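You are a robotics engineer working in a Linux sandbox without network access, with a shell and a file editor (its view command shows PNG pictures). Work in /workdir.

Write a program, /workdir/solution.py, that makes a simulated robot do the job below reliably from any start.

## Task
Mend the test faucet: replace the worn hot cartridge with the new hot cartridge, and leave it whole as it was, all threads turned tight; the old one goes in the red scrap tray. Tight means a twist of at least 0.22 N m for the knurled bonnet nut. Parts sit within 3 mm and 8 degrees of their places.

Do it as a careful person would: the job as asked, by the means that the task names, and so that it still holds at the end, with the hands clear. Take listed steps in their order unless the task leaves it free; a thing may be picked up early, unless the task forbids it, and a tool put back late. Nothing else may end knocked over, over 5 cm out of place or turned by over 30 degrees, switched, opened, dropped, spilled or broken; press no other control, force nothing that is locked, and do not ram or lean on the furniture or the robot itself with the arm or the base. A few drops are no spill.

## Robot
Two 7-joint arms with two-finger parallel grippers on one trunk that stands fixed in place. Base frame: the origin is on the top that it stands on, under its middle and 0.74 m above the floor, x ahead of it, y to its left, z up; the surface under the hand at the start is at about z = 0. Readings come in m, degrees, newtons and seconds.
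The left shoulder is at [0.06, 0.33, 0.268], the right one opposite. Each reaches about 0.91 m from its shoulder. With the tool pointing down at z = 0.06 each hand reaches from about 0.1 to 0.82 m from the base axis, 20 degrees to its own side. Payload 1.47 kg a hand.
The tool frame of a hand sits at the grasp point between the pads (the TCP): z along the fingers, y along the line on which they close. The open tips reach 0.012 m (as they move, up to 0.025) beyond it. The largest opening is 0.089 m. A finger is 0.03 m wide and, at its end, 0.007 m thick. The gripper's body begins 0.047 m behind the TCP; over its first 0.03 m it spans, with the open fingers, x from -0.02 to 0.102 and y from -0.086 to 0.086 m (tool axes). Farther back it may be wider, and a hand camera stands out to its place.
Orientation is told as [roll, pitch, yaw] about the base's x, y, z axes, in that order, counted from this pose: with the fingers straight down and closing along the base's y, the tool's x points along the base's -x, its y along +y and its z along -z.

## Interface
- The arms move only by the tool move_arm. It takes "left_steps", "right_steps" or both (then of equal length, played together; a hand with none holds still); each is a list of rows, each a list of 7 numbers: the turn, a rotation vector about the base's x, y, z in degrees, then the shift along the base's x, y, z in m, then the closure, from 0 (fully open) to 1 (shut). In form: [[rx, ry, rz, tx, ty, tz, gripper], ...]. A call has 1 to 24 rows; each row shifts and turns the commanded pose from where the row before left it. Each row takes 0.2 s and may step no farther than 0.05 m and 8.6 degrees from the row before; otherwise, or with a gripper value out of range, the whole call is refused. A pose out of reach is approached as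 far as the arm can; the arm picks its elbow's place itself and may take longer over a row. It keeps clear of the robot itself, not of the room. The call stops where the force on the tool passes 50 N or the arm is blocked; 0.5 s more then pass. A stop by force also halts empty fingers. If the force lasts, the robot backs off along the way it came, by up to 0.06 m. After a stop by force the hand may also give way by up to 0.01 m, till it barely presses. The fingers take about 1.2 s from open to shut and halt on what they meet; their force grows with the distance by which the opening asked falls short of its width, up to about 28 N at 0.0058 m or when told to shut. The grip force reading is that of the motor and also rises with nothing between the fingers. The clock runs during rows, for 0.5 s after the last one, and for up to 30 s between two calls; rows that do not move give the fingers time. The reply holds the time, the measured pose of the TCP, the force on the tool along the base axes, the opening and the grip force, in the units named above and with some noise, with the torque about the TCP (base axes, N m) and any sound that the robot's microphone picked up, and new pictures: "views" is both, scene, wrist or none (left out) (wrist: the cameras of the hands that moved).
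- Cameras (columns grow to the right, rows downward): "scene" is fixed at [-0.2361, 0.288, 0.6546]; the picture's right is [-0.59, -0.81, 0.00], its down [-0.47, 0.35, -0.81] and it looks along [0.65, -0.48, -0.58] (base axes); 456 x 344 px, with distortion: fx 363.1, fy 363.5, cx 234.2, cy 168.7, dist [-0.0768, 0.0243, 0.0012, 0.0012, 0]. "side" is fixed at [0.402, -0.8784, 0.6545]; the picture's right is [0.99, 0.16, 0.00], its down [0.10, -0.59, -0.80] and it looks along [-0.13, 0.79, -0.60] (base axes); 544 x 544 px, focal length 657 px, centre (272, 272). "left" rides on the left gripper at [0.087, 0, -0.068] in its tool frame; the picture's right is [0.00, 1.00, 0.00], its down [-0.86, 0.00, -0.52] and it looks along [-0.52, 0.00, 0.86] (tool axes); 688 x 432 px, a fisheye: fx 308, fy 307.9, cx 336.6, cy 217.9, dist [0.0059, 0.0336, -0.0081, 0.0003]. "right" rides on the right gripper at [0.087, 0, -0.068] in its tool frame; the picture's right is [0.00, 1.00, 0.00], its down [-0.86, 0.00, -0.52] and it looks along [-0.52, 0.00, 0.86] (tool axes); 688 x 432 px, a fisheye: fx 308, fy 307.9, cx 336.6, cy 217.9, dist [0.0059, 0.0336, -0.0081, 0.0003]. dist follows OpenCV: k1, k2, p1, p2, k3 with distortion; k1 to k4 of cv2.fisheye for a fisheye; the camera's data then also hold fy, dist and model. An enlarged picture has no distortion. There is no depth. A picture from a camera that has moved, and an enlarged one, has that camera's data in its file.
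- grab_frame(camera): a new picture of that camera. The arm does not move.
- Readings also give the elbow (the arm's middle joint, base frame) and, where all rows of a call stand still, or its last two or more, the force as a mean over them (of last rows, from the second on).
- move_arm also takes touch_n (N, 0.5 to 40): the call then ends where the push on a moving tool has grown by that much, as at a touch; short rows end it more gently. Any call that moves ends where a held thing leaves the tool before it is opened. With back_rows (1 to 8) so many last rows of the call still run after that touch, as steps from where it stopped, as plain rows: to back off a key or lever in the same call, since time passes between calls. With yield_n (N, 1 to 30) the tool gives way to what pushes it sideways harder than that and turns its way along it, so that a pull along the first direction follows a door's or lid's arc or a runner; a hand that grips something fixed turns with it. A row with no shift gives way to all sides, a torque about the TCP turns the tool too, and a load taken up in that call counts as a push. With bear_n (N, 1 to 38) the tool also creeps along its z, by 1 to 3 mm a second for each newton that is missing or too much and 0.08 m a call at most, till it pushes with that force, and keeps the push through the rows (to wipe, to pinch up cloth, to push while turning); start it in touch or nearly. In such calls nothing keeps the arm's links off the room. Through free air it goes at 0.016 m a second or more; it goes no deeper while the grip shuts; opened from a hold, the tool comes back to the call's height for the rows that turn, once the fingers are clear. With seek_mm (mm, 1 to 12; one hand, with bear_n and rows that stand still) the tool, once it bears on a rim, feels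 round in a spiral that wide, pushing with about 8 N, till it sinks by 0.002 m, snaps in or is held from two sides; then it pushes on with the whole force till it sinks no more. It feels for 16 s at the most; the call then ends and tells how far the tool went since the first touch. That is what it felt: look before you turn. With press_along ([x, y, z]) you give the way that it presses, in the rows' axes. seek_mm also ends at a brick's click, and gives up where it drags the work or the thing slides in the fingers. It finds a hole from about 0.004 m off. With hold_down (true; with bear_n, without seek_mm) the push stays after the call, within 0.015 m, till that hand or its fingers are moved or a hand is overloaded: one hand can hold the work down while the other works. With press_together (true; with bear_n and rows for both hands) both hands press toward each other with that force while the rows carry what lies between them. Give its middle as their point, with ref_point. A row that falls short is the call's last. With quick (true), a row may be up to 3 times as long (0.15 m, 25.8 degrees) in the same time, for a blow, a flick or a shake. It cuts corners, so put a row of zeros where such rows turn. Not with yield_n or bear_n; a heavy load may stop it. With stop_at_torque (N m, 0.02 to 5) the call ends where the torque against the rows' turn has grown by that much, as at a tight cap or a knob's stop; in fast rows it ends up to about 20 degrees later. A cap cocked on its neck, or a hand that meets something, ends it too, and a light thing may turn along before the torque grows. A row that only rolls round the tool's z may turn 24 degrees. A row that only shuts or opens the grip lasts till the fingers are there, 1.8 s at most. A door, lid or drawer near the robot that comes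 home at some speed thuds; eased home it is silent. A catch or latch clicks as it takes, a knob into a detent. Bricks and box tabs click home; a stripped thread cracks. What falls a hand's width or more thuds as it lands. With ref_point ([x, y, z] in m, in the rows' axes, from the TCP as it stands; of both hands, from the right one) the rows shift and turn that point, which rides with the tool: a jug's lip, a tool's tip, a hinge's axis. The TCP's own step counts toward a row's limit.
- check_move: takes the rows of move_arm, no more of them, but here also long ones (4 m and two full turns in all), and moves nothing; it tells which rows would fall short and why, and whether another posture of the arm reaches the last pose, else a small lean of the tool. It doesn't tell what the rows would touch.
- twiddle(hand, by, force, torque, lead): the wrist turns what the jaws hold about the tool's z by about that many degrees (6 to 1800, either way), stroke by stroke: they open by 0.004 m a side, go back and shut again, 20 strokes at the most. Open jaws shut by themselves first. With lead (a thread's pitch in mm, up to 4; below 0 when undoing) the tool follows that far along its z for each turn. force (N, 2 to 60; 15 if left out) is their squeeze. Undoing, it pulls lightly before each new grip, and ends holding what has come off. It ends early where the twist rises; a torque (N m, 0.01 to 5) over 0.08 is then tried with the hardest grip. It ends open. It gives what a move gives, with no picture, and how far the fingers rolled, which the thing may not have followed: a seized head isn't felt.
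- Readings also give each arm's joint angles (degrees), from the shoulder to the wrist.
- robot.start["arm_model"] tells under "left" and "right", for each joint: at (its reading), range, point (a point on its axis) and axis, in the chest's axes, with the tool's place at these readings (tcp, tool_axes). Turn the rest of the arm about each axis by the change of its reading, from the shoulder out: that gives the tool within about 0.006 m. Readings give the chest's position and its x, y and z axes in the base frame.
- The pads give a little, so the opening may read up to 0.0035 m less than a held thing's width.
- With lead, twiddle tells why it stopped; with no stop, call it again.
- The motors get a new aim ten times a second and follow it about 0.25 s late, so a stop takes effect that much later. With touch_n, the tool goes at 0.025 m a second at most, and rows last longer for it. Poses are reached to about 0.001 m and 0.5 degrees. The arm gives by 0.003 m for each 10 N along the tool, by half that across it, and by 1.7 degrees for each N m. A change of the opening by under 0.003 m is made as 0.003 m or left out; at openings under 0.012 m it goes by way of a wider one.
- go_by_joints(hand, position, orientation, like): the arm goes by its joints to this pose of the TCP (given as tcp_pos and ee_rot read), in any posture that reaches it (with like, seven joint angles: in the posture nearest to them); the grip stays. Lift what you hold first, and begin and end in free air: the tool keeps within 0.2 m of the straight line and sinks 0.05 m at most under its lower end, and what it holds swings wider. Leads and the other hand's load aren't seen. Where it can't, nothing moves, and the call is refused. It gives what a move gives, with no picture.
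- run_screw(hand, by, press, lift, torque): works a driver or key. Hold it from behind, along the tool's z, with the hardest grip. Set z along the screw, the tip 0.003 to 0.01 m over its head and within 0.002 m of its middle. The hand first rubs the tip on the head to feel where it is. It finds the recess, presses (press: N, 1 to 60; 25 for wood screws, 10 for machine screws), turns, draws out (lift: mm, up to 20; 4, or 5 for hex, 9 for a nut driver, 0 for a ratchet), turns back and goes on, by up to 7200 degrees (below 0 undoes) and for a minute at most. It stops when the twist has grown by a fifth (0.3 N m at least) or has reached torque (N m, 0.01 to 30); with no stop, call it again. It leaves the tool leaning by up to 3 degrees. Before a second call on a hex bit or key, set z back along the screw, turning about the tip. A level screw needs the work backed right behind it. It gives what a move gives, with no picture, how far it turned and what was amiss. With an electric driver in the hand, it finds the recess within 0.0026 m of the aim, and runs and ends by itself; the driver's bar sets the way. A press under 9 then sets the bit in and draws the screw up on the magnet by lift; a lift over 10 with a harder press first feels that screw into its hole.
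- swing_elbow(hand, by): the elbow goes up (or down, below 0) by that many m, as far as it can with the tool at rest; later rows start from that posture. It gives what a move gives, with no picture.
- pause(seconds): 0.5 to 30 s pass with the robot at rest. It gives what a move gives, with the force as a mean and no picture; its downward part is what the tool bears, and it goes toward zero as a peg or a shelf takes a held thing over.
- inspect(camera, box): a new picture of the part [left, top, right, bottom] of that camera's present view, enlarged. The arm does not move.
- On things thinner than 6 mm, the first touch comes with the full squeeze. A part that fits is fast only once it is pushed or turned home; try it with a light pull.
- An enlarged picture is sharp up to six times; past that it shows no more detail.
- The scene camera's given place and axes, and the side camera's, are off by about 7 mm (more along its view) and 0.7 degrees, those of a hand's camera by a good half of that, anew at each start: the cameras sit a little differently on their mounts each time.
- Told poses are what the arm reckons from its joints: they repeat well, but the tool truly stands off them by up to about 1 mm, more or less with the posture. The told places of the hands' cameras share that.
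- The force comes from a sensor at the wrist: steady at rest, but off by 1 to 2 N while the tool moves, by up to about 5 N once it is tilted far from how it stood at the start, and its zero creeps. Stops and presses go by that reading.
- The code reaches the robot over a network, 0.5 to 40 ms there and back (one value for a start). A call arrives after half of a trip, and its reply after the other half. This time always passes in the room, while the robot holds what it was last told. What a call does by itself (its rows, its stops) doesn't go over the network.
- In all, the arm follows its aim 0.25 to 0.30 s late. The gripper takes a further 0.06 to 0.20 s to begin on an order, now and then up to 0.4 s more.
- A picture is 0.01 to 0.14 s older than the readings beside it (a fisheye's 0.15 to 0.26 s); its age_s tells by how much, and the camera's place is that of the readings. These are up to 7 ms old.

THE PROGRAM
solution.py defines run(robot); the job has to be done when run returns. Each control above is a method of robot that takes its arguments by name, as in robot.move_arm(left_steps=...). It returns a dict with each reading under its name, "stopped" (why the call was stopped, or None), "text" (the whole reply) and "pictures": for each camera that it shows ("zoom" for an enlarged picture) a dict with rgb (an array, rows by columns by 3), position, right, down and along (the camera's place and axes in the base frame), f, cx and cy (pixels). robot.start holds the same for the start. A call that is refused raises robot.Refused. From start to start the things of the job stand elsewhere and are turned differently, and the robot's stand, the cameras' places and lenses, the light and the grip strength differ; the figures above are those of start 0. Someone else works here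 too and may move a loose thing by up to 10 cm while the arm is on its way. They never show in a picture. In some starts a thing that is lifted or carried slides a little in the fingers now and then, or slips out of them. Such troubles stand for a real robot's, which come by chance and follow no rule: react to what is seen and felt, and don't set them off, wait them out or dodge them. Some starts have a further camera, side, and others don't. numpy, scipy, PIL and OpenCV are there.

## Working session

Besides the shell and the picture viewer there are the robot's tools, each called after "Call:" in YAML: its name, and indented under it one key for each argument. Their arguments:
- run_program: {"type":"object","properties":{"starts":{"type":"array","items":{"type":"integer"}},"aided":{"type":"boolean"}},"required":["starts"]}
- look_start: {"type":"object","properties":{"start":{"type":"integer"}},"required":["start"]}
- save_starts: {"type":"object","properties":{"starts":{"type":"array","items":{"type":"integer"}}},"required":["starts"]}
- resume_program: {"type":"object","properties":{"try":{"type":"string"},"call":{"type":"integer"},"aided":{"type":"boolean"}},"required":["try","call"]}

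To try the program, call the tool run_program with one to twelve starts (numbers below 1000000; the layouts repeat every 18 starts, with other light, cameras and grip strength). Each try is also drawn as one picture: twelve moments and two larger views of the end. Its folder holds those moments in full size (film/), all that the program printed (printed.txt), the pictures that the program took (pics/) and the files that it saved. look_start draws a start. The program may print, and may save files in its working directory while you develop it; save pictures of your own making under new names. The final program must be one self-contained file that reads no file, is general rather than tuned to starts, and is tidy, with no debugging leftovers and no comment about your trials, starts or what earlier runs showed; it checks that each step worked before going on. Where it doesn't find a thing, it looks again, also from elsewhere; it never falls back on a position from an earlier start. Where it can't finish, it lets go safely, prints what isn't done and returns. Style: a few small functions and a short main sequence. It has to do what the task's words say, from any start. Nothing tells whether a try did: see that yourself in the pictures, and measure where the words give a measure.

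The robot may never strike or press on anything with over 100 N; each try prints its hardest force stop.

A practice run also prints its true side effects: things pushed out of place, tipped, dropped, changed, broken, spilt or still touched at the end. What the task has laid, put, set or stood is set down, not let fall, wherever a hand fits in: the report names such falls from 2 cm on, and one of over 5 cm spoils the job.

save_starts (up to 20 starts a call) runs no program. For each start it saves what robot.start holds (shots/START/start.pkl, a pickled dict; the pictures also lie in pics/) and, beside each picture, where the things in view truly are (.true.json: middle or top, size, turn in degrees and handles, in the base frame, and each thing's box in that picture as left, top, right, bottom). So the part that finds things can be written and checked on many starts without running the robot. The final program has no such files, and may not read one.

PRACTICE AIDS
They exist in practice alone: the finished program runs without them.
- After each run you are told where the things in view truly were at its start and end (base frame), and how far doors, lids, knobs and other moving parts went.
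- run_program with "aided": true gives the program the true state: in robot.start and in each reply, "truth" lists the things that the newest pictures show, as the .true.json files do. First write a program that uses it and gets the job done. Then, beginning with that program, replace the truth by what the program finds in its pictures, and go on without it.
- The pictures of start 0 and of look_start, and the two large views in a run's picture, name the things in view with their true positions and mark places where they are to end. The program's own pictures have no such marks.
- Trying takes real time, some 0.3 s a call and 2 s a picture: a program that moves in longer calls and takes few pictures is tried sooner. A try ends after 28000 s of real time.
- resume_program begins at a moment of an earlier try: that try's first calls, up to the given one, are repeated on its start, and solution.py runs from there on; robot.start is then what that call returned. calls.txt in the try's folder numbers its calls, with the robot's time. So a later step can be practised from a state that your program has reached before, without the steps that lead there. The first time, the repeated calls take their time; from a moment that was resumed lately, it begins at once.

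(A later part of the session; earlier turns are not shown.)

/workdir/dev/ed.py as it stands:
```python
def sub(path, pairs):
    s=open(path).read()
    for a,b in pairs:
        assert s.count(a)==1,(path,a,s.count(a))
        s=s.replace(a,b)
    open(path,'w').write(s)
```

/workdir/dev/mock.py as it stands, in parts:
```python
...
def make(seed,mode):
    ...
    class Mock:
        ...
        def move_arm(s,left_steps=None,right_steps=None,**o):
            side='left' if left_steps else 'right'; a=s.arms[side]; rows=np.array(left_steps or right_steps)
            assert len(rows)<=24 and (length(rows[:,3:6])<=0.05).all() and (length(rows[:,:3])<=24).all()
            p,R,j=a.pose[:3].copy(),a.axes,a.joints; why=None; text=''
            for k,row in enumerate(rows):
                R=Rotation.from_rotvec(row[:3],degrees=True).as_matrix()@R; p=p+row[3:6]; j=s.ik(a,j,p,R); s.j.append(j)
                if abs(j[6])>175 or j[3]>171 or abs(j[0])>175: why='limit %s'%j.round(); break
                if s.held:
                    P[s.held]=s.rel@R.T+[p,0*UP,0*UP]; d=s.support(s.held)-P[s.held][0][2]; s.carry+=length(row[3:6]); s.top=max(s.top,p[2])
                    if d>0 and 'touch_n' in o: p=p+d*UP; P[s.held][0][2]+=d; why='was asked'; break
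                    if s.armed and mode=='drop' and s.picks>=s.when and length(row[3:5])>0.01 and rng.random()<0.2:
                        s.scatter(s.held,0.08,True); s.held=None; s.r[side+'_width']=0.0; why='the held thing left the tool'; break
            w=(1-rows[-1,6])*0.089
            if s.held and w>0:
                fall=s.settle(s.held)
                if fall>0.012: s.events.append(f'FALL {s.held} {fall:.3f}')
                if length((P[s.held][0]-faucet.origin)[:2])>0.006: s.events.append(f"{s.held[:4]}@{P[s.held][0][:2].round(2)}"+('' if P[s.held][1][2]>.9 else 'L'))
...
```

```bash
cd /workdir/dev; python - <<'E'
from ed import sub
sub('mock.py',[("j[3]>171","j[3]>180.5"),("                if s.held:\n                    P[s.held]=","                if 'stop_at_torque' in o and k==3: break\n                if s.held:\n                    P[s.held]=")])
E
cat > mk.sh <<'E'
#!/bin/bash
# mk.sh MODE FROM TO
cd /workdir/dev; export OMP_NUM_THREADS=1 OPENBLAS_NUM_THREADS=1
timeout 570 python mock.py $1 $(seq $2 2 $3) > /tmp/o1.txt 2>&1 &
timeout 570 python mock.py $1 $(seq $(($2+1)) 2 $3) > /tmp/o2.txt 2>&1; wait
cat /tmp/o1.txt /tmp/o2.txt | sort -n > /tmp/o.txt; echo "OK $(grep -c ' OK ' /tmp/o.txt) of $(wc -l < /tmp/o.txt)"
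E
chmod +x mk.sh; ./mk.sh plain 0 17; cat /tmp/o.txt; ./mk.sh rand 0 71; grep -v " OK .*noway 0" /tmp/o.txt | cut -c1-330
```

```text
OK 17 of 17
0 OK  clock 273 cpu 2 carry 3.6 top 0.24 j3 81 j4 171 j7 166 noway 0 | knob@[0.25 0.11] trim@[ 0.16 -0.09] bonn@[ 0.34 -0.28] worn@[ 0.51 -0.35] | [] 
1 OK  clock 281 cpu 2 carry 4.5 top 0.24 j3 47 j4 162 j7 158 noway 0 | knob@[0.18 0.11] trim@[ 0.5  -0.22] bonn@[ 0.35 -0.43] worn@[ 0.44 -0.35] | [] 
2 OK  clock 241 cpu 1 carry 3.1 top 0.24 j3 34 j4 161 j7 161 noway 0 | knob@[0.37 0.3 ] trim@[0.43 0.37] bonn@[0.58 0.34] worn@[ 0.14 -0.01] | [] 
3 OK  clock 279 cpu 2 carry 3.7 top 0.24 j3 32 j4 171 j7 165 noway 0 | knob@[0.16 0.11] trim@[ 0.16 -0.09] bonn@[ 0.34 -0.28] worn@[ 0.51 -0.35] | [] 
4 OK  clock 286 cpu 3 carry 4.4 top 0.24 j3 46 j4 170 j7 159 noway 0 | knob@[ 0.13 -0.06] trim@[0.18 0.18] bonn@[ 0.3  -0.23] worn@[ 0.44 -0.28] new @[ 0.33 -0.35] | [] 
5 OK  clock 276 cpu 4 carry 3.7 top 0.20 j3 79 j4 175 j7 150 noway 0 | knob@[0.27 0.01] trim@[ 0.15 -0.07] bonn@[ 0.36 -0.01] worn@[ 0.21 -0.51] new @[0.34 0.08] | [] 
6 OK  clock 258 cpu 2 carry 4.0 top 0.24 j3 47 j4 169 j7 147 noway 0 | knob@[ 0.13 -0.06] trim@[ 0.32 -0.25] bonn@[ 0.54 -0.18] worn@[ 0.47 -0.32] | [] 
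7 OK  clock 274 cpu 2 carry 3.7 top 0.20 j3 69 j4 174 j7 141 noway 0 | knob@[0.27 0.01] trim@[ 0.15 -0.07] bonn@[ 0.36 -0.01] worn@[ 0.21 -0.51] new @[0.34 0.08] | [] 
8 OK  clock 290 cpu 3 carry 4.8 top 0.24 j3 71 j4 168 j7 153 noway 0 | knob@[0.16 0.14] trim@[ 0.47 -0.18] bonn@[ 0.52 -0.27] worn@[ 0.4  -0.32] new @[0.09 0.08] | [] 
9 OK  clock 248 cpu 2 carry 3.1 top 0.24 j3 101 j4 164 j7 147 noway 0 | knob@[0.35 0.28] trim@[0.55 0.31] bonn@[0.38 0.38] worn@[ 0.14 -0.01] | [] 
10 OK  clock 305 cpu 3 carry 4.5 top 0.24 j3 44 j4 170 j7 157 noway 0 | knob@[0.16 0.11] trim@[ 0.13 -0.06] bonn@[ 0.32 -0.25] worn@[ 0.47 -0.32] new @[ 0.54 -0.18] | [] 
11 OK  clock 243 cpu 2 carry 3.2 top 0.24 j3 80 j4 161 j7 162 noway 0 | knob@[0.37 0.3 ] trim@[0.55 0.31] bonn@[0.43 0.37] worn@[ 0.14 -0.01] | [] 
12 OK  clock 298 cpu 2 carry 4.7 top 0.24 j3 50 j4 175 j7 140 noway 0 | knob@[0.18 0.11] trim@[ 0.49 -0.24] bonn@[ 0.35 -0.43] worn@[ 0.44 -0.35] | [] 
13 OK  clock 262 cpu 2 carry 3.6 top 0.24 j3 51 j4 169 j7 168 noway 0 | knob@[0.18 0.06] trim@[0.26 0.11] bonn@[ 0.34 -0.28] worn@[ 0.51 -0.35] | [] 
14 OK  clock 252 cpu 2 carry 3.2 top 0.24 j3 42 j4 171 j7 162 noway 0 | knob@[0.19 0.13] trim@[0.18 0.04] bonn@[ 0.16 -0.09] worn@[ 0.51 -0.35] | [] 
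16 OK  clock 277 cpu 5 carry 3.8 top 0.24 j3 55 j4 165 j7 147 noway 1 | knob@[0.37 0.3 ] trim@[0.55 0.31] bonn@[0.43 0.37] worn@[ 0.14 -0.01] new @[0.33 0.39] | [] 
17 OK  clock 242 cpu 2 carry 3.2 top 0.24 j3 33 j4 161 j7 162 noway 0 | knob@[0.37 0.3 ] trim@[0.43 0.37] bonn@[0.59 0.35] worn@[ 0.14 -0.01] | [] 
OK 68 of 68
```

```bash
cd /workdir/dev; ./mk.sh move 0 71; grep -v " OK .*noway 0" /tmp/o.txt | cut -c1-420
```

```text
OK 68 of 68
16 OK  clock 321 cpu 6 carry 3.8 top 0.24 j3 55 j4 165 j7 147 noway 1 | knob@[0.37 0.3 ] trim@[0.55 0.31] bonn@[0.43 0.37] worn@[ 0.14 -0.01] new @[0.33 0.39] move new cartridge at [0.38 0.42] local [-0.1 -0.2] axis [0. 0. 1.] | ['With the new cartridge: the fingers did not close on it.'] 
37 OK  clock 330 cpu 3 carry 4.5 top 0.24 j3 48 j4 162 j7 158 noway 1 | knob@[0.18 0.11] trim@[ 0.5  -0.22] bonn@[ 0.35 -0.43] worn@[ 0.44 -0.35] move new cartridge at [0.27 0.11] local [-0.07  0.15] axis [0. 0. 1.] | ['With the new cartridge: the fingers did not close on it.'] 
52 OK  clock 322 cpu 6 carry 3.7 top 0.24 j3 55 j4 165 j7 147 noway 1 | knob@[0.37 0.3 ] trim@[0.55 0.31] bonn@[0.43 0.37] worn@[ 0.14 -0.01] new @[0.33 0.39] move trim sleeve at [0.52 0.3 ] local [-0.11 -0.01] axis [0. 0. 1.] | ['With the trim sleeve: the fingers did not close on it.'] 
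70 OK  clock 327 cpu 6 carry 3.8 top 0.24 j3 55 j4 165 j7 147 noway 1 | knob@[0.37 0.3 ] trim@[0.55 0.31] bonn@[0.43 0.37] worn@[ 0.14 -0.01] new @[0.33 0.39] move bonnet nut at [0.4  0.45] local [-0.13 -0.21] axis [0. 0. 1.] | ['With the bonnet nut: the fingers did not close on it.'] 
```

```bash
cd /workdir/dev; ./mk.sh drop 0 179; grep -v " OK .*noway 0" /tmp/o.txt | cut -c1-520; grep FALL /tmp/o.txt | cut -c1-400
```

```text
OK 76 of 132
0 FAIL clock 337 cpu 18 carry 4.3 top 0.24 j3 180 j4 171 j7 172 noway 5 | knob@[0.25 0.11] trim@[ 0.16 -0.09] bonn@[ 0.34 -0.28] worn@[ 0.51 -0.35] drop trim sleeve at [ 0.21 -0.1 ] local [-0.01 -0.09] axis [ 0.9 -0.5  0. ] trim@[ 0.13 -0.06]L trim@[ 0.57 -0.22] | ['With the trim sleeve: the held thing left the tool.', 'With the trim sleeve: the arm has no clear way there.'] Stopped, as the trim sleeve is nowhere to be seen. Not done: fit the trim sleeve, fit the 
1 FAIL clock 311 cpu 4 carry 1.9 top 0.24 j3 44 j4 162 j7 158 noway 22 | knob@[0.18 0.11] trim@[ 0.5  -0.22] bonn@[ 0.35 -0.43] drop worn cartridge at [ 0.16 -0.1 ] local [ 0.01 -0.08] axis [ 1.  -0.2  0. ] | ['With the worn cartridge: the held thing left the tool.', 'With the worn cartridge: the arm has no clear way there.', 'With the worn cartridge: the arm has no clear way there.', 'With the worn cartridge: the arm has no clear way there.'] Stopped, as the worn cartridge would not go to its place. Not done: scra
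4 OK  clock 410 cpu 5 carry 5.4 top 0.24 j3 65 j4 170 j7 159 noway 2 | knob@[ 0.13 -0.06] trim@[0.18 0.18] bonn@[ 0.3  -0.23] worn@[ 0.44 -0.28] new @[ 0.33 -0.35] drop new cartridge at [ 0.28 -0.26] local [ 0.25 -0.16] axis [ 0.7 -0.7  0. ] new @[ 0.33 -0.35]L new @[ 0.58 -0.3 ] | ['With the new cartridge: the held thing left the tool.', 'With the new cartridge: the arm has no clear way there.'] 
7 FAIL clock 407 cpu 5 carry 3.3 top 0.20 j3 69 j4 174 j7 141 noway 22 | knob@[0.27 0.01] trim@[ 0.15 -0.07] bonn@[ 0.36 -0.01] worn@[ 0.21 -0.51] new @[0.34 0.08] drop trim sleeve at [ 0.29 -0.04] local [-0.09  0.02] axis [0.5 0.8 0. ] | ['With the trim sleeve: the held thing left the tool.', 'With the trim sleeve: the arm has no clear way there.', 'With the trim sleeve: the arm has no clear way there.', 'With the trim sleeve: the arm has no clear way there.'] Stopped, as the trim sleeve would not go to its place.
9 FAIL clock 335 cpu 5 carry 1.4 top 0.24 j3 43 j4 164 j7 147 noway 22 | knob@[0.35 0.28] trim@[0.55 0.31] bonn@[0.38 0.38] drop worn cartridge at [0.25 0.1 ] local [ 0.22 -0.07] axis [ 0.5 -0.9  0. ] | ['With the worn cartridge: the held thing left the tool.', 'With the worn cartridge: the arm has no clear way there.', 'With the worn cartridge: the arm has no clear way there.', 'With the worn cartridge: the arm has no clear way there.'] Stopped, as the worn cartridge would not go to its place. Not done: scrap the 
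10 FAIL clock 443 cpu 6 carry 4.1 top 0.24 j3 44 j4 170 j7 157 noway 22 | knob@[0.16 0.11] trim@[ 0.13 -0.06] bonn@[ 0.32 -0.25] worn@[ 0.47 -0.32] new @[ 0.54 -0.18] drop trim sleeve at [0.15 0.03] local [-0.09 -0.04] axis [ 0. -1.  0.] | ['With the trim sleeve: the held thing left the tool.', 'With the trim sleeve: the arm has no clear way there.', 'With the trim sleeve: the arm has no clear way there.', 'With the trim sleeve: the arm has no clear way there.'] Stopped, as the trim sleeve would not go to its place
12 FAIL clock 393 cpu 11 carry 2.7 top 0.24 j3 39 j4 175 j7 140 noway 27 | knob@[0.18 0.11] trim@[ 0.49 -0.24] bonn@[ 0.35 -0.43] worn@[ 0.44 -0.35] drop new cartridge at [ 0.25 -0.2 ] local [ 0.14 -0.09] axis [0.7 0.7 0. ] | ['With the new cartridge: the held thing left the tool.', 'With the new cartridge: the arm has no clear way there.', 'With the new cartridge: the arm has no clear way there.', 'With the new cartridge: the arm has no clear way there.'] Stopped, as the new cartridge would not go to its place. No
13 FAIL clock 389 cpu 24 carry 4.2 top 0.24 j3 51 j4 169 j7 177 noway 6 | knob@[0.18 0.06] trim@[0.26 0.11] bonn@[ 0.34 -0.28] worn@[ 0.51 -0.35] drop knob at [ 0.19 -0.06] local [-0.05 -0.08] axis [ 0.8 -0.5  0. ] knob@[0.25 0.11]L knob@[0.16 0.13] | ['With the knob: the held thing left the tool.', 'With the knob: the arm has no clear way there.'] Stopped, as the knob is nowhere to be seen. Not done: fit the knob.
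16 OK  clock 382 cpu 8 carry 4.3 top 0.24 j3 52 j4 169 j7 147 noway 3 | knob@[0.37 0.3 ] trim@[0.55 0.31] bonn@[0.43 0.37] worn@[ 0.14 -0.01] drop new cartridge at [0.25 0.17] local [ 0.17 -0.12] axis [ 0.6 -0.8  0. ] new @[0.6  0.23]L new @[0.64 0.28] | ['With the new cartridge: the held thing left the tool.', 'With the new cartridge: the arm has no clear way there.'] 
19 FAIL clock 341 cpu 4 carry 2.6 top 0.24 j3 47 j4 162 j7 158 noway 22 | knob@[0.18 0.11] trim@[ 0.5  -0.22] bonn@[ 0.35 -0.43] worn@[ 0.44 -0.35] drop new cartridge at [0.28 0.  ] local [0.01 0.08] axis [-0.8  0.5  0. ] | ['With the new cartridge: the held thing left the tool.', 'With the new cartridge: the arm has no clear way there.', 'With the new cartridge: the arm has no clear way there.', 'With the new cartridge: the arm has no clear way there.'] Stopped, as the new cartridge would not go to its place. Not 
20 FAIL clock 316 cpu 14 carry 3.4 top 0.24 j3 179 j4 168 j7 161 noway 1 | knob@[0.37 0.3 ] trim@[0.43 0.37] bonn@[0.58 0.34] worn@[ 0.14 -0.01] drop knob at [0.36 0.29] local [ 0.01 -0.12] axis [-0. -0. -1.] knob@[0.55 0.31]L | ['With the knob: the held thing left the tool.'] Stopped, as the knob is nowhere to be seen. Not done: fit the knob.
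21 FAIL clock 334 cpu 4 carry 1.6 top 0.24 j3 32 j4 170 j7 165 noway 22 | knob@[0.16 0.11] trim@[ 0.16 -0.09] bonn@[ 0.34 -0.28] drop worn cartridge at [ 0.29 -0.17] local [ 0.1  -0.09] axis [ 1. -0.  0.] | ['With the worn cartridge: the held thing left the tool.', 'With the worn cartridge: the arm has no clear way there.', 'With the worn cartridge: the arm has no clear way there.', 'With the worn cartridge: the arm has no clear way there.'] Stopped, as the worn cartridge would not go to its place. Not done: scrap 
27 FAIL clock 219 cpu 3 carry 0.1 top 0.15 j3 31 j4 150 j7 147 noway 22 | drop knob at [0.4  0.28] local [-0.01 -0.08] axis [ 0.9 -0.3  0. ] | ['With the knob: the held thing left the tool.', 'With the knob: the arm has no clear way there.', 'With the knob: the arm has no clear way there.', 'With the knob: the arm has no clear way there.'] Stopped, as the knob would not go to its place. Not done: take off the knob, take off the 
31 FAIL clock 400 cpu 19 carry 5.0 top 0.24 j3 51 j4 170 j7 174 noway 0 | knob@[0.18 0.06] trim@[0.26 0.11] bonn@[ 0.34 -0.28] worn@[ 0.51 -0.35] drop new cartridge at [ 0.13 -0.09] local [-0.08 -0.14] axis [0.9 0.3 0. ] new @[0.17 0.16]L new @[0.17 0.16] new @[0.17 0.16] new @[0.17 0.16] new @[0.17 0.16] new @[0.17 0.16] new @[0.17 0.16] new @[ 0.36 -0.37] new @[ 0.36 -0.37] new @[ 0.36 -0.37] new @[ 0.36 -0.37] | ['With the new cartridge: the held thing left the tool.'] Stopped, as the new cartridge would not go 
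34 OK  clock 335 cpu 6 carry 3.8 top 0.24 j3 46 j4 166 j7 147 noway 1 | knob@[0.37 0.3 ] trim@[0.55 0.31] drop bonnet nut at [0.5  0.31] local [-0.1  -0.03] axis [0. 0. 1.] bonn@[0.43 0.37] worn@[ 0.14 -0.01] new @[0.33 0.39] | ['With the bonnet nut: the held thing left the tool.'] 
36 FAIL clock 350 cpu 4 carry 1.7 top 0.24 j3 56 j4 171 j7 166 noway 22 | knob@[0.25 0.11] trim@[ 0.16 -0.09] bonn@[ 0.34 -0.28] drop worn cartridge at [ 0.41 -0.26] local [ 0.25 -0.06] axis [1.  0.1 0. ] | ['With the worn cartridge: the held thing left the tool.', 'With the worn cartridge: the arm has no clear way there.', 'With the worn cartridge: the arm has no clear way there.', 'With the worn cartridge: the arm has no clear way there.'] Stopped, as the worn cartridge would not go to its place. Not done: scrap 
37 FAIL clock 232 cpu 4 carry 0.5 top 0.15 j3 39 j4 157 j7 158 noway 22 | knob@[0.18 0.11] drop trim sleeve at [0.26 0.02] local [-0.01  0.08] axis [0.7 0.7 0. ] | ['With the trim sleeve: the held thing left the tool.', 'With the trim sleeve: the arm has no clear way there.', 'With the trim sleeve: the arm has no clear way there.', 'With the trim sleeve: the arm has no clear way there.'] Stopped, as the trim sleeve would not go to its place. Not done: take off the trim sleeve,
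44 FAIL clock 349 cpu 5 carry 3.1 top 0.24 j3 51 j4 168 j7 153 noway 20 | knob@[0.16 0.14] trim@[ 0.47 -0.18] bonn@[ 0.52 -0.27] worn@[ 0.4  -0.32] new @[0.09 0.08] drop new cartridge at [0.18 0.09] local [-0.06  0.07] axis [-0.7 -0.7  0. ] | ['With the new cartridge: the held thing left the tool.', 'With the new cartridge: the arm has no clear way there.', 'With the new cartridge: the arm has no clear way there.', 'With the new cartridge: the arm has no clear way there.'] Stopped, as the new cartridge would not go
46 FAIL clock 370 cpu 87 carry 3.6 top 0.29 j3 102 j4 173 j7 176 noway 46 | knob@[0.16 0.11] trim@[ 0.13 -0.06] bonn@[ 0.32 -0.25] worn@[ 0.47 -0.32] drop new cartridge at [ 0.18 -0.26] local [ 0.13 -0.23] axis [-0.7 -0.7  0. ] new @[ 0.54 -0.18]L new @[ 0.54 -0.18] new @[ 0.54 -0.11] | ['With the new cartridge: the held thing left the tool.', 'With the new cartridge: the arm has no clear way there.', 'With the new cartridge: the arm has no clear way there.', 'With the new cartridge: the arm has no clear way there.
47 FAIL clock 110 cpu 27 carry 0.4 top 0.15 j3 199 j4 158 j7 162 noway 14 | drop knob at [0.37 0.33] local [-0.03 -0.15] axis [0.3 1.  0. ] knob@[0.55 0.31] | ['With the knob: the held thing left the tool.'] Stopped, as the knob is nowhere to be seen. Not done: take off the knob, take off the trim
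48 FAIL clock 179 cpu 14 carry 1.1 top 0.15 j3 180 j4 157 j7 140 noway 4 | knob@[0.18 0.11] drop trim sleeve at [ 0.4  -0.08] local [0.16 0.1 ] axis [-0. -0. -1.] trim@[ 0.55 -0.3 ]L | ['With the trim sleeve: the held thing left the tool.', 'With the trim sleeve: limit [-177.   -9.  181.  119.   -0.   52.  104.'] Stopped, as the trim sleeve is nowhere to be seen. Not done: take off the trim sleeve, tak
50 FAIL clock 381 cpu 4 carry 2.8 top 0.24 j3 42 j4 171 j7 162 noway 22 | knob@[0.19 0.13] trim@[0.18 0.04] bonn@[ 0.16 -0.09] worn@[ 0.51 -0.35] drop trim sleeve at [ 0.21 -0.08] local [-0.02 -0.08] axis [1.  0.1 0. ] | ['With the trim sleeve: the held thing left the tool.', 'With the trim sleeve: the arm has no clear way there.', 'With the trim sleeve: the arm has no clear way there.', 'With the trim sleeve: the arm has no clear way there.'] Stopped, as the trim sleeve would not go to its place. Not done: fit the
52 OK  clock 398 cpu 7 carry 4.3 top 0.24 j3 55 j4 165 j7 147 noway 3 | knob@[0.37 0.3 ] trim@[0.55 0.31] bonn@[0.43 0.37] worn@[ 0.14 -0.01] new @[0.33 0.39] drop trim sleeve at [0.56 0.25] local [-0.1   0.05] axis [-0.8  0.6  0. ] trim@[0.55 0.31]L trim@[0.55 0.31] | ['With the trim sleeve: the held thing left the tool.', 'With the trim sleeve: the arm has no clear way there.'] 
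54 FAIL clock 318 cpu 4 carry 1.5 top 0.24 j3 56 j4 171 j7 166 noway 22 | knob@[0.25 0.11] trim@[ 0.16 -0.09] bonn@[ 0.34 -0.28] drop worn cartridge at [0.33 0.  ] local [0.   0.07] axis [ 0.5 -0.9  0. ] | ['With the worn cartridge: the held thing left the tool.', 'With the worn cartridge: the arm has no clear way there.', 'With the worn cartridge: the arm has no clear way there.', 'With the worn cartridge: the arm has no clear way there.'] Stopped, as the worn cartridge would not go to its place. Not done: scrap t
56 FAIL clock 282 cpu 4 carry 0.8 top 0.15 j3 33 j4 161 j7 161 noway 22 | knob@[0.37 0.3 ] trim@[0.43 0.37] drop bonnet nut at [0.51 0.15] local [0.01 0.09] axis [ 0.8 -0.6  0. ] | ['With the bonnet nut: the held thing left the tool.', 'With the bonnet nut: the arm has no clear way there.', 'With the bonnet nut: the arm has no clear way there.', 'With the bonnet nut: the arm has no clear way there.'] Stopped, as the bonnet nut would not go to its place. Not done: take off the bonnet nut, s
57 FAIL clock 217 cpu 4 carry 0.2 top 0.15 j3 32 j4 149 j7 165 noway 22 | drop knob at [0.2 0. ] local [-0.09 -0.03] axis [-0.3  1.   0. ] | ['With the knob: the held thing left the tool.', 'With the knob: the arm has no clear way there.', 'With the knob: the arm has no clear way there.', 'With the knob: the arm has no clear way there.'] Stopped, as the knob would not go to its place. Not done: take off the knob, take off the 
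58 OK  clock 385 cpu 5 carry 5.0 top 0.24 j3 48 j4 172 j7 159 noway 2 | knob@[ 0.13 -0.06] trim@[0.18 0.18] bonn@[ 0.3  -0.23] worn@[ 0.44 -0.28] drop new cartridge at [ 0.3  -0.27] local [ 0.27 -0.15] axis [-1.  -0.2  0. ] new @[ 0.33 -0.35]L new @[ 0.58 -0.3 ] | ['With the new cartridge: the held thing left the tool.', 'With the new cartridge: the arm has no clear way there.'] 
60 FAIL clock 230 cpu 92 carry 2.0 top 0.20 j3 181 j4 169 j7 172 noway 37 | knob@[ 0.13 -0.06] drop trim sleeve at [0.18 0.06] local [-0.09  0.  ] axis [-0. -0. -1.] trim@[ 0.54 -0.18]L trim@[ 0.54 -0.18] bonn@[ 0.32 -0.25] | ['With the trim sleeve: the held thing left the tool.', 'With the worn cartridge: the arm has no clear way there.'] Stopped, as the worn cartridge is nowhere to be seen. Not done: scrap the worn cartridge, 
61 FAIL clock 324 cpu 4 carry 1.3 top 0.20 j3 38 j4 168 j7 141 noway 22 | knob@[0.27 0.01] trim@[ 0.15 -0.07] bonn@[ 0.36 -0.01] drop worn cartridge at [ 0.35 -0.24] local [0.11 0.08] axis [ 0.5 -0.8  0. ] | ['With the worn cartridge: the held thing left the tool.', 'With the worn cartridge: the arm has no clear way there.', 'With the worn cartridge: the arm has no clear way there.', 'With the worn cartridge: the arm has no clear way there.'] Stopped, as the worn cartridge would not go to its place. Not done: scrap
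62 FAIL clock 355 cpu 5 carry 2.0 top 0.24 j3 47 j4 166 j7 153 noway 22 | knob@[0.16 0.14] trim@[ 0.47 -0.18] bonn@[ 0.52 -0.27] drop worn cartridge at [ 0.28 -0.2 ] local [ 0.2  -0.06] axis [ 0.6 -0.8  0. ] | ['With the worn cartridge: the held thing left the tool.', 'With the worn cartridge: the arm has no clear way there.', 'With the worn cartridge: the arm has no clear way there.', 'With the worn cartridge: the arm has no clear way there.'] Stopped, as the worn cartridge would not go to its place. Not done: scr
63 FAIL clock 316 cpu 6 carry 1.2 top 0.24 j3 31 j4 164 j7 147 noway 22 | knob@[0.35 0.28] trim@[0.55 0.31] bonn@[0.38 0.38] drop worn cartridge at [0.33 0.19] local [ 0.11 -0.07] axis [-0.7  0.7  0. ] | ['With the worn cartridge: the held thing left the tool.', 'With the worn cartridge: the arm has no clear way there.', 'With the worn cartridge: the arm has no clear way there.', 'With the worn cartridge: the arm has no clear way there.'] Stopped, as the worn cartridge would not go to its place. Not done: scrap the
64 FAIL clock 304 cpu 22 carry 2.9 top 0.24 j3 65 j4 175 j7 177 noway 3 | knob@[0.16 0.11] trim@[ 0.13 -0.06] bonn@[ 0.32 -0.25] worn@[ 0.47 -0.32] drop new cartridge at [ 0.26 -0.27] local [ 0.19 -0.18] axis [-0.7 -0.7  0. ] new @[ 0.54 -0.18]L new @[ 0.54 -0.18] | ['With the new cartridge: the held thing left the tool.'] Stopped, as the new cartridge is nowhere to be seen. Not done: fit the new cartridge, fit 
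65 FAIL clock 326 cpu 6 carry 0.7 top 0.15 j3 32 j4 161 j7 162 noway 22 | knob@[0.37 0.3 ] trim@[0.55 0.31] drop bonnet nut at [0.37 0.24] local [ 0.04 -0.08] axis [0. 0. 1.] | ['With the bonnet nut: the held thing left the tool.', 'With the bonnet nut: the arm has no clear way there.', 'With the bonnet nut: the arm has no clear way there.', 'With the bonnet nut: the arm has no clear way there.'] Stopped, as the bonnet nut would not go to its place. Not done: take off the bonnet nut, s
< truncated lines 35-42 >
....18] drop new cartridge at [ 0.45 -0.04] local [0.16 0.12] axis [0.8 0.6 0. ] | ['With the new cartridge: the held thing left the tool.', 'With the new cartridge: the arm has no clear way there.', 'With the new cartridge: the arm has no clear way there.', 'With the new cartridge: the arm has no clear way there.'] Stopped, as the new cartridge would not go 
84 FAIL clock 431 cpu 5 carry 3.4 top 0.24 j3 44 j4 175 j7 140 noway 22 | knob@[0.18 0.11] trim@[ 0.49 -0.24] bonn@[ 0.35 -0.43] worn@[ 0.44 -0.35] drop bonnet nut at [ 0.4  -0.27] local [ 0.29 -0.03] axis [ 0. -1.  0.] | ['With the bonnet nut: the held thing left the tool.', 'With the bonnet nut: the arm has no clear way there.', 'With the bonnet nut: the arm has no clear way there.', 'With the bonnet nut: the arm has no clear way there.'] Stopped, as the bonnet nut would not go to its place. Not done: fit the bon
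88 OK  clock 370 cpu 7 carry 4.2 top 0.24 j3 56 j4 175 j7 147 noway 1 | knob@[0.37 0.3 ] trim@[0.55 0.31] bonn@[0.43 0.37] worn@[ 0.14 -0.01] drop new cartridge at [0.29 0.3 ] local [ 0.05 -0.18] axis [-0.7  0.7  0. ] new @[0.64 0.28]L new @[0.64 0.28] | ['With the new cartridge: the held thing left the tool.'] 
89 FAIL clock 428 cpu 19 carry 4.7 top 0.24 j3 59 j4 165 j7 162 noway 0 | knob@[0.37 0.3 ] trim@[0.43 0.37] bonn@[0.59 0.35] worn@[ 0.14 -0.01] drop trim sleeve at [0.46 0.34] local [-0.1  -0.09] axis [-1.  0.  0.] trim@[0.43 0.37]L trim@[0.57 0.33] trim@[0.57 0.33] trim@[0.57 0.33] trim@[0.57 0.33] trim@[0.57 0.33] trim@[0.57 0.33] trim@[0.57 0.33] trim@[0.57 0.33] trim@[0.57 0.33] trim@[0.57 0.33] | ['With the trim sleeve: the held thing left the tool.'] Stopped, as the trim sleeve would not go to its place. Not 
92 FAIL clock 318 cpu 5 carry 1.2 top 0.24 j3 33 j4 161 j7 161 noway 22 | knob@[0.37 0.3 ] trim@[0.43 0.37] bonn@[0.58 0.34] drop worn cartridge at [0.38 0.23] local [ 0.03 -0.06] axis [ 0.2 -1.   0. ] | ['With the worn cartridge: the held thing left the tool.', 'With the worn cartridge: the arm has no clear way there.', 'With the worn cartridge: the arm has no clear way there.', 'With the worn cartridge: the arm has no clear way there.'] Stopped, as the worn cartridge would not go to its place. Not done: scrap the
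94 FAIL clock 277 cpu 6 carry 0.1 top 0.15 j3 43 j4 160 j7 159 noway 22 | drop knob at [ 0.19 -0.07] local [ 0.05 -0.08] axis [0. 0. 1.] | ['With the knob: the held thing left the tool.', 'With the knob: the arm has no clear way there.', 'With the knob: the arm has no clear way there.', 'With the knob: the arm has no clear way there.'] Stopped, as the knob would not go to its place. Not done: take off the knob, take off the 
95 FAIL clock 337 cpu 4 carry 1.3 top 0.20 j3 39 j4 168 j7 150 noway 22 | knob@[0.27 0.01] trim@[ 0.15 -0.07] bonn@[ 0.36 -0.01] drop worn cartridge at [ 0.34 -0.33] local [0.2  0.07] axis [-1.  0.  0.] | ['With the worn cartridge: the held thing left the tool.', 'With the worn cartridge: the arm has no clear way there.', 'With the worn cartridge: the arm has no clear way there.', 'With the worn cartridge: the arm has no clear way there.'] Stopped, as the worn cartridge would not go to its place. Not done: scrap th
96 FAIL clock 461 cpu 6 carry 3.4 top 0.24 j3 55 j4 169 j7 147 noway 22 | knob@[ 0.13 -0.06] trim@[ 0.32 -0.25] bonn@[ 0.54 -0.18] worn@[ 0.47 -0.32] drop trim sleeve at [ 0.3  -0.17] local [ 0.16 -0.08] axis [-0.8  0.6  0. ] | ['With the trim sleeve: the held thing left the tool.', 'With the trim sleeve: the arm has no clear way there.', 'With the trim sleeve: the arm has no clear way there.', 'With the trim sleeve: the arm has no clear way there.'] Stopped, as the trim sleeve would not go to its place. Not done: 
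98 FAIL clock 294 cpu 4 carry 1.0 top 0.15 j3 37 j4 159 j7 153 noway 22 | knob@[0.16 0.14] trim@[ 0.47 -0.18] drop bonnet nut at [0.25 0.03] local [0.03 0.08] axis [0. 1. 0.] | ['With the bonnet nut: the held thing left the tool.', 'With the bonnet nut: the arm has no clear way there.', 'With the bonnet nut: the arm has no clear way there.', 'With the bonnet nut: the arm has no clear way there.'] Stopped, as the bonnet nut would not go to its place. Not done: take off the bonnet nut, s
100 FAIL clock 385 cpu 21 carry 5.0 top 0.24 j3 70 j4 173 j7 176 noway 4 | knob@[0.16 0.11] trim@[ 0.13 -0.06] bonn@[ 0.32 -0.25] worn@[ 0.47 -0.32] new @[ 0.54 -0.18] drop trim sleeve at [ 0.13 -0.08] local [-0.03 -0.14] axis [ 0.8 -0.5  0. ] trim@[ 0.32 -0.25]L trim@[ 0.54 -0.18] | ['With the trim sleeve: the held thing left the tool.'] Stopped, as the trim sleeve is nowhere to be seen. Not done: fit the trim sleeve, fit the 
101 FAIL clock 336 cpu 5 carry 1.3 top 0.24 j3 41 j4 161 j7 162 noway 22 | knob@[0.37 0.3 ] trim@[0.55 0.31] bonn@[0.43 0.37] drop worn cartridge at [0.31 0.16] local [ 0.14 -0.07] axis [-1. -0.  0.] | ['With the worn cartridge: the held thing left the tool.', 'With the worn cartridge: the arm has no clear way there.', 'With the worn cartridge: the arm has no clear way there.', 'With the worn cartridge: the arm has no clear way there.'] Stopped, as the worn cartridge would not go to its place. Not done: scrap the w
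102 FAIL clock 373 cpu 5 carry 2.1 top 0.24 j3 43 j4 162 j7 140 noway 22 | knob@[0.18 0.11] trim@[ 0.49 -0.24] bonn@[ 0.35 -0.43] drop worn cartridge at [ 0.36 -0.28] local [ 0.27 -0.06] axis [ 1. -0.  0.] | ['With the worn cartridge: the held thing left the tool.', 'With the worn cartridge: the arm has no clear way there.', 'With the worn cartridge: the arm has no clear way there.', 'With the worn cartridge: the arm has no clear way there.'] Stopped, as the worn cartridge would not go to its place. Not done: scrap
103 FAIL clock 334 cpu 7 carry 2.2 top 0.24 j3 51 j4 169 j7 168 noway 22 | knob@[0.18 0.06] trim@[0.26 0.11] bonn@[ 0.34 -0.28] worn@[ 0.51 -0.35] drop new cartridge at [ 0.24 -0.15] local [ 0.04 -0.1 ] axis [-0.5 -0.8  0. ] | ['With the new cartridge: the held thing left the tool.', 'With the new cartridge: the arm has no clear way there.', 'With the new cartridge: the arm has no clear way there.', 'With the new cartridge: the arm has no clear way there.'] Stopped, as the new cartridge would not go to its place. N
107 OK  clock 342 cpu 4 carry 3.5 top 0.24 j3 44 j4 160 j7 162 noway 2 | drop knob at [0.42 0.29] local [-0.03 -0.08] axis [0.5 0.9 0. ] knob@[0.39 0.32]L knob@[0.59 0.35] trim@[0.39 0.32] bonn@[0.42 0.41] worn@[ 0.14 -0.01] | ['With the knob: the held thing left the tool.', 'With the knob: the arm has no clear way there.'] 
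109 FAIL clock 343 cpu 5 carry 2.7 top 0.24 j3 47 j4 162 j7 158 noway 22 | knob@[0.18 0.11] trim@[ 0.5  -0.22] bonn@[ 0.35 -0.43] worn@[ 0.44 -0.35] drop new cartridge at [ 0.28 -0.01] local [0.02 0.07] axis [-0.5 -0.9  0. ] | ['With the new cartridge: the held thing left the tool.', 'With the new cartridge: the arm has no clear way there.', 'With the new cartridge: the arm has no clear way there.', 'With the new cartridge: the arm has no clear way there.'] Stopped, as the new cartridge would not go to its place. N
111 FAIL clock 322 cpu 4 carry 1.5 top 0.24 j3 32 j4 170 j7 165 noway 22 | knob@[0.16 0.11] trim@[ 0.16 -0.09] bonn@[ 0.34 -0.28] drop worn cartridge at [ 0.36 -0.03] local [0.05 0.07] axis [ 0.7 -0.7  0. ] | ['With the worn cartridge: the held thing left the tool.', 'With the worn cartridge: the arm has no clear way there.', 'With the worn cartridge: the arm has no clear way there.', 'With the worn cartridge: the arm has no clear way there.'] Stopped, as the worn cartridge would not go to its place. Not done: scra
115 FAIL clock 346 cpu 5 carry 2.5 top 0.20 j3 69 j4 174 j7 141 noway 20 | knob@[0.27 0.01] trim@[ 0.15 -0.07] bonn@[ 0.36 -0.01] worn@[ 0.21 -0.51] new @[0.34 0.08] drop new cartridge at [ 0.29 -0.04] local [-0.09  0.02] axis [-0.9  0.4  0. ] | ['With the new cartridge: the held thing left the tool.', 'With the new cartridge: the arm has no clear way there.', 'With the new cartridge: the arm has no clear way there.', 'With the new cartridge: the arm has no clear way there.'] Stopped, as the new cartridge would not
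117 FAIL clock 242 cpu 4 carry 0.4 top 0.15 j3 31 j4 164 j7 147 noway 22 | knob@[0.35 0.28] drop trim sleeve at [0.52 0.16] local [-0.01  0.08] axis [-0.4  0.9  0. ] | ['With the trim sleeve: the held thing left the tool.', 'With the trim sleeve: the arm has no clear way there.', 'With the trim sleeve: the arm has no clear way there.', 'With the trim sleeve: the arm has no clear way there.'] Stopped, as the trim sleeve would not go to its place. Not done: take off the trim sleeve,
119 OK  clock 308 cpu 4 carry 3.5 top 0.24 j3 58 j4 161 j7 162 noway 1 | knob@[0.37 0.3 ] trim@[0.55 0.31] bonn@[0.43 0.37] drop worn cartridge at [0.35 0.22] local [ 0.07 -0.08] axis [0.1 1.  0. ] worn@[ 0.14 -0.01]L | ['With the worn cartridge: the held thing left the tool.'] 
121 OK  clock 345 cpu 3 carry 3.7 top 0.24 j3 36 j4 171 j7 168 noway 2 | knob@[0.18 0.06] trim@[0.26 0.11] bonn@[ 0.34 -0.28] drop worn cartridge at [ 0.38 -0.28] local [ 0.23 -0.1 ] axis [ 0.4 -0.9  0. ] worn@[ 0.51 -0.35]L | ['With the worn cartridge: the held thing left the tool.', 'With the worn cartridge: the arm has no clear way there.'] 
125 FAIL clock 305 cpu 4 carry 1.3 top 0.24 j3 38 j4 161 j7 162 noway 22 | knob@[0.37 0.3 ] trim@[0.43 0.37] bonn@[0.59 0.35] drop worn cartridge at [0.31 0.19] local [ 0.12 -0.08] axis [ 0.8 -0.6  0. ] | ['With the worn cartridge: the held thing left the tool.', 'With the worn cartridge: the arm has no clear way there.', 'With the worn cartridge: the arm has no clear way there.', 'With the worn cartridge: the arm has no clear way there.'] Stopped, as the worn cartridge would not go to its place. Not done: scrap th
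129 FAIL clock 348 cpu 5 carry 2.3 top 0.24 j3 33 j4 170 j7 165 noway 22 | knob@[0.16 0.11] trim@[ 0.16 -0.09] bonn@[ 0.34 -0.28] worn@[ 0.51 -0.35] drop new cartridge at [ 0.36 -0.02] local [0.04 0.07] axis [-0. -1.  0.] | ['With the new cartridge: the held thing left the tool.', 'With the new cartridge: the arm has no clear way there.', 'With the new cartridge: the arm has no clear way there.', 'With the new cartridge: the arm has no clear way there.'] Stopped, as the new cartridge would not go to its place. Not 
131 FAIL clock 325 cpu 4 carry 1.2 top 0.20 j3 39 j4 168 j7 150 noway 22 | knob@[0.27 0.01] trim@[ 0.15 -0.07] bonn@[ 0.36 -0.01] drop worn cartridge at [ 0.34 -0.24] local [0.11 0.07] axis [-0.2 -1.   0. ] | ['With the worn cartridge: the held thing left the tool.', 'With the worn cartridge: the arm has no clear way there.', 'With the worn cartridge: the arm has no clear way there.', 'With the worn cartridge: the arm has no clear way there.'] Stopped, as the worn cartridge would not go to its place. Not done: scra
135 FAIL clock 340 cpu 5 carry 1.3 top 0.24 j3 42 j4 164 j7 147 noway 22 | knob@[0.35 0.28] trim@[0.55 0.31] bonn@[0.38 0.38] drop worn cartridge at [0.28 0.14] local [ 0.17 -0.07] axis [-0.9 -0.3  0. ] | ['With the worn cartridge: the held thing left the tool.', 'With the worn cartridge: the arm has no clear way there.', 'With the worn cartridge: the arm has no clear way there.', 'With the worn cartridge: the arm has no clear way there.'] Stopped, as the worn cartridge would not go to its place. Not done: scrap th
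139 FAIL clock 317 cpu 5 carry 1.5 top 0.24 j3 36 j4 166 j7 168 noway 22 | knob@[0.18 0.06] trim@[0.26 0.11] bonn@[ 0.34 -0.28] drop worn cartridge at [ 0.35 -0.  ] local [0.02 0.08] axis [ 1.  -0.1  0. ] | ['With the worn cartridge: the held thing left the tool.', 'With the worn cartridge: the arm has no clear way there.', 'With the worn cartridge: the arm has no clear way there.', 'With the worn cartridge: the arm has no clear way there.'] Stopped, as the worn cartridge would not go to its place. Not done: scrap 
145 FAIL clock 309 cpu 15 carry 3.4 top 0.24 j3 181 j4 165 j7 158 noway 3 | knob@[0.18 0.11] trim@[ 0.5  -0.22] bonn@[ 0.35 -0.43] worn@[ 0.44 -0.35] drop bonnet nut at [ 0.32 -0.39] local [ 0.32 -0.17] axis [0.3 0.9 0. ] bonn@[ 0.56 -0.3 ] | ['With the bonnet nut: the held thing left the tool.', 'With the bonnet nut: limit [ 181.  -12. -178.  119.   -0.   49.   56.]'] Stopped, as the bonnet nut is nowhere to be seen. Not done: fit the bonnet nut, fit the tr
151 OK  clock 385 cpu 5 carry 4.5 top 0.20 j3 69 j4 174 j7 161 noway 2 | knob@[0.27 0.01] trim@[ 0.15 -0.07] bonn@[ 0.36 -0.01] worn@[ 0.21 -0.51] new @[0.34 0.08] drop new cartridge at [ 0.23 -0.03] local [-0.1  -0.04] axis [ 1.  -0.3  0. ] new @[0.34 0.08]L new @[0.34 0.08] | ['With the new cartridge: the held thing left the tool.', 'With the new cartridge: the arm has no clear way there.'] 
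161 FAIL clock 401 cpu 7 carry 3.1 top 0.24 j3 33 j4 161 j7 162 noway 22 | knob@[0.37 0.3 ] trim@[0.43 0.37] bonn@[0.59 0.35] worn@[ 0.14 -0.01] drop knob at [0.38 0.24] local [ 0.03 -0.07] axis [-0. -0. -1.] | ['With the knob: the held thing left the tool.', 'With the knob: the arm has no clear way there.', 'With the knob: the arm has no clear way there.', 'With the knob: the arm has no clear way there.'] Stopped, as the knob would not go to its place. Not done: fit the knob.
163 FAIL clock 318 cpu 5 carry 1.9 top 0.24 j3 44 j4 162 j7 158 noway 22 | knob@[0.18 0.11] trim@[ 0.5  -0.22] bonn@[ 0.35 -0.43] drop worn cartridge at [0.26 0.03] local [-0.02  0.08] axis [ 0.7 -0.7  0. ] | ['With the worn cartridge: the held thing left the tool.', 'With the worn cartridge: the arm has no clear way there.', 'With the worn cartridge: the arm has no clear way there.', 'With the worn cartridge: the arm has no clear way there.'] Stopped, as the worn cartridge would not go to its place. Not done: scra
165 FAIL clock 344 cpu 5 carry 2.2 top 0.24 j3 32 j4 170 j7 165 noway 22 | knob@[0.16 0.11] trim@[ 0.16 -0.09] bonn@[ 0.34 -0.28] worn@[ 0.51 -0.35] drop new cartridge at [ 0.34 -0.  ] local [0.01 0.07] axis [-0.4 -0.9  0. ] | ['With the new cartridge: the held thing left the tool.', 'With the new cartridge: the arm has no clear way there.', 'With the new cartridge: the arm has no clear way there.', 'With the new cartridge: the arm has no clear way there.'] Stopped, as the new cartridge would not go to its place. N
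179 FAIL clock 367 cpu 25 carry 4.8 top 0.40 j3 88 j4 174 j7 169 noway 36 | knob@[0.37 0.3 ] trim@[0.43 0.37] bonn@[0.59 0.35] worn@[ 0.14 -0.01] drop knob at [0.39 0.3 ] local [-0.02 -0.11] axis [-0.8 -0.6  0. ] knob@[0.37 0.3 ]L knob@[0.57 0.33] knob@[0.4  0.33] | ['With the knob: the held thing left the tool.', 'With the knob: the arm has no clear way there.', 'With the knob: the arm has no clear way there.', 'With the knob: the arm has no clear way there.'] Stopped, as the knob would not go to its place. Not do
```

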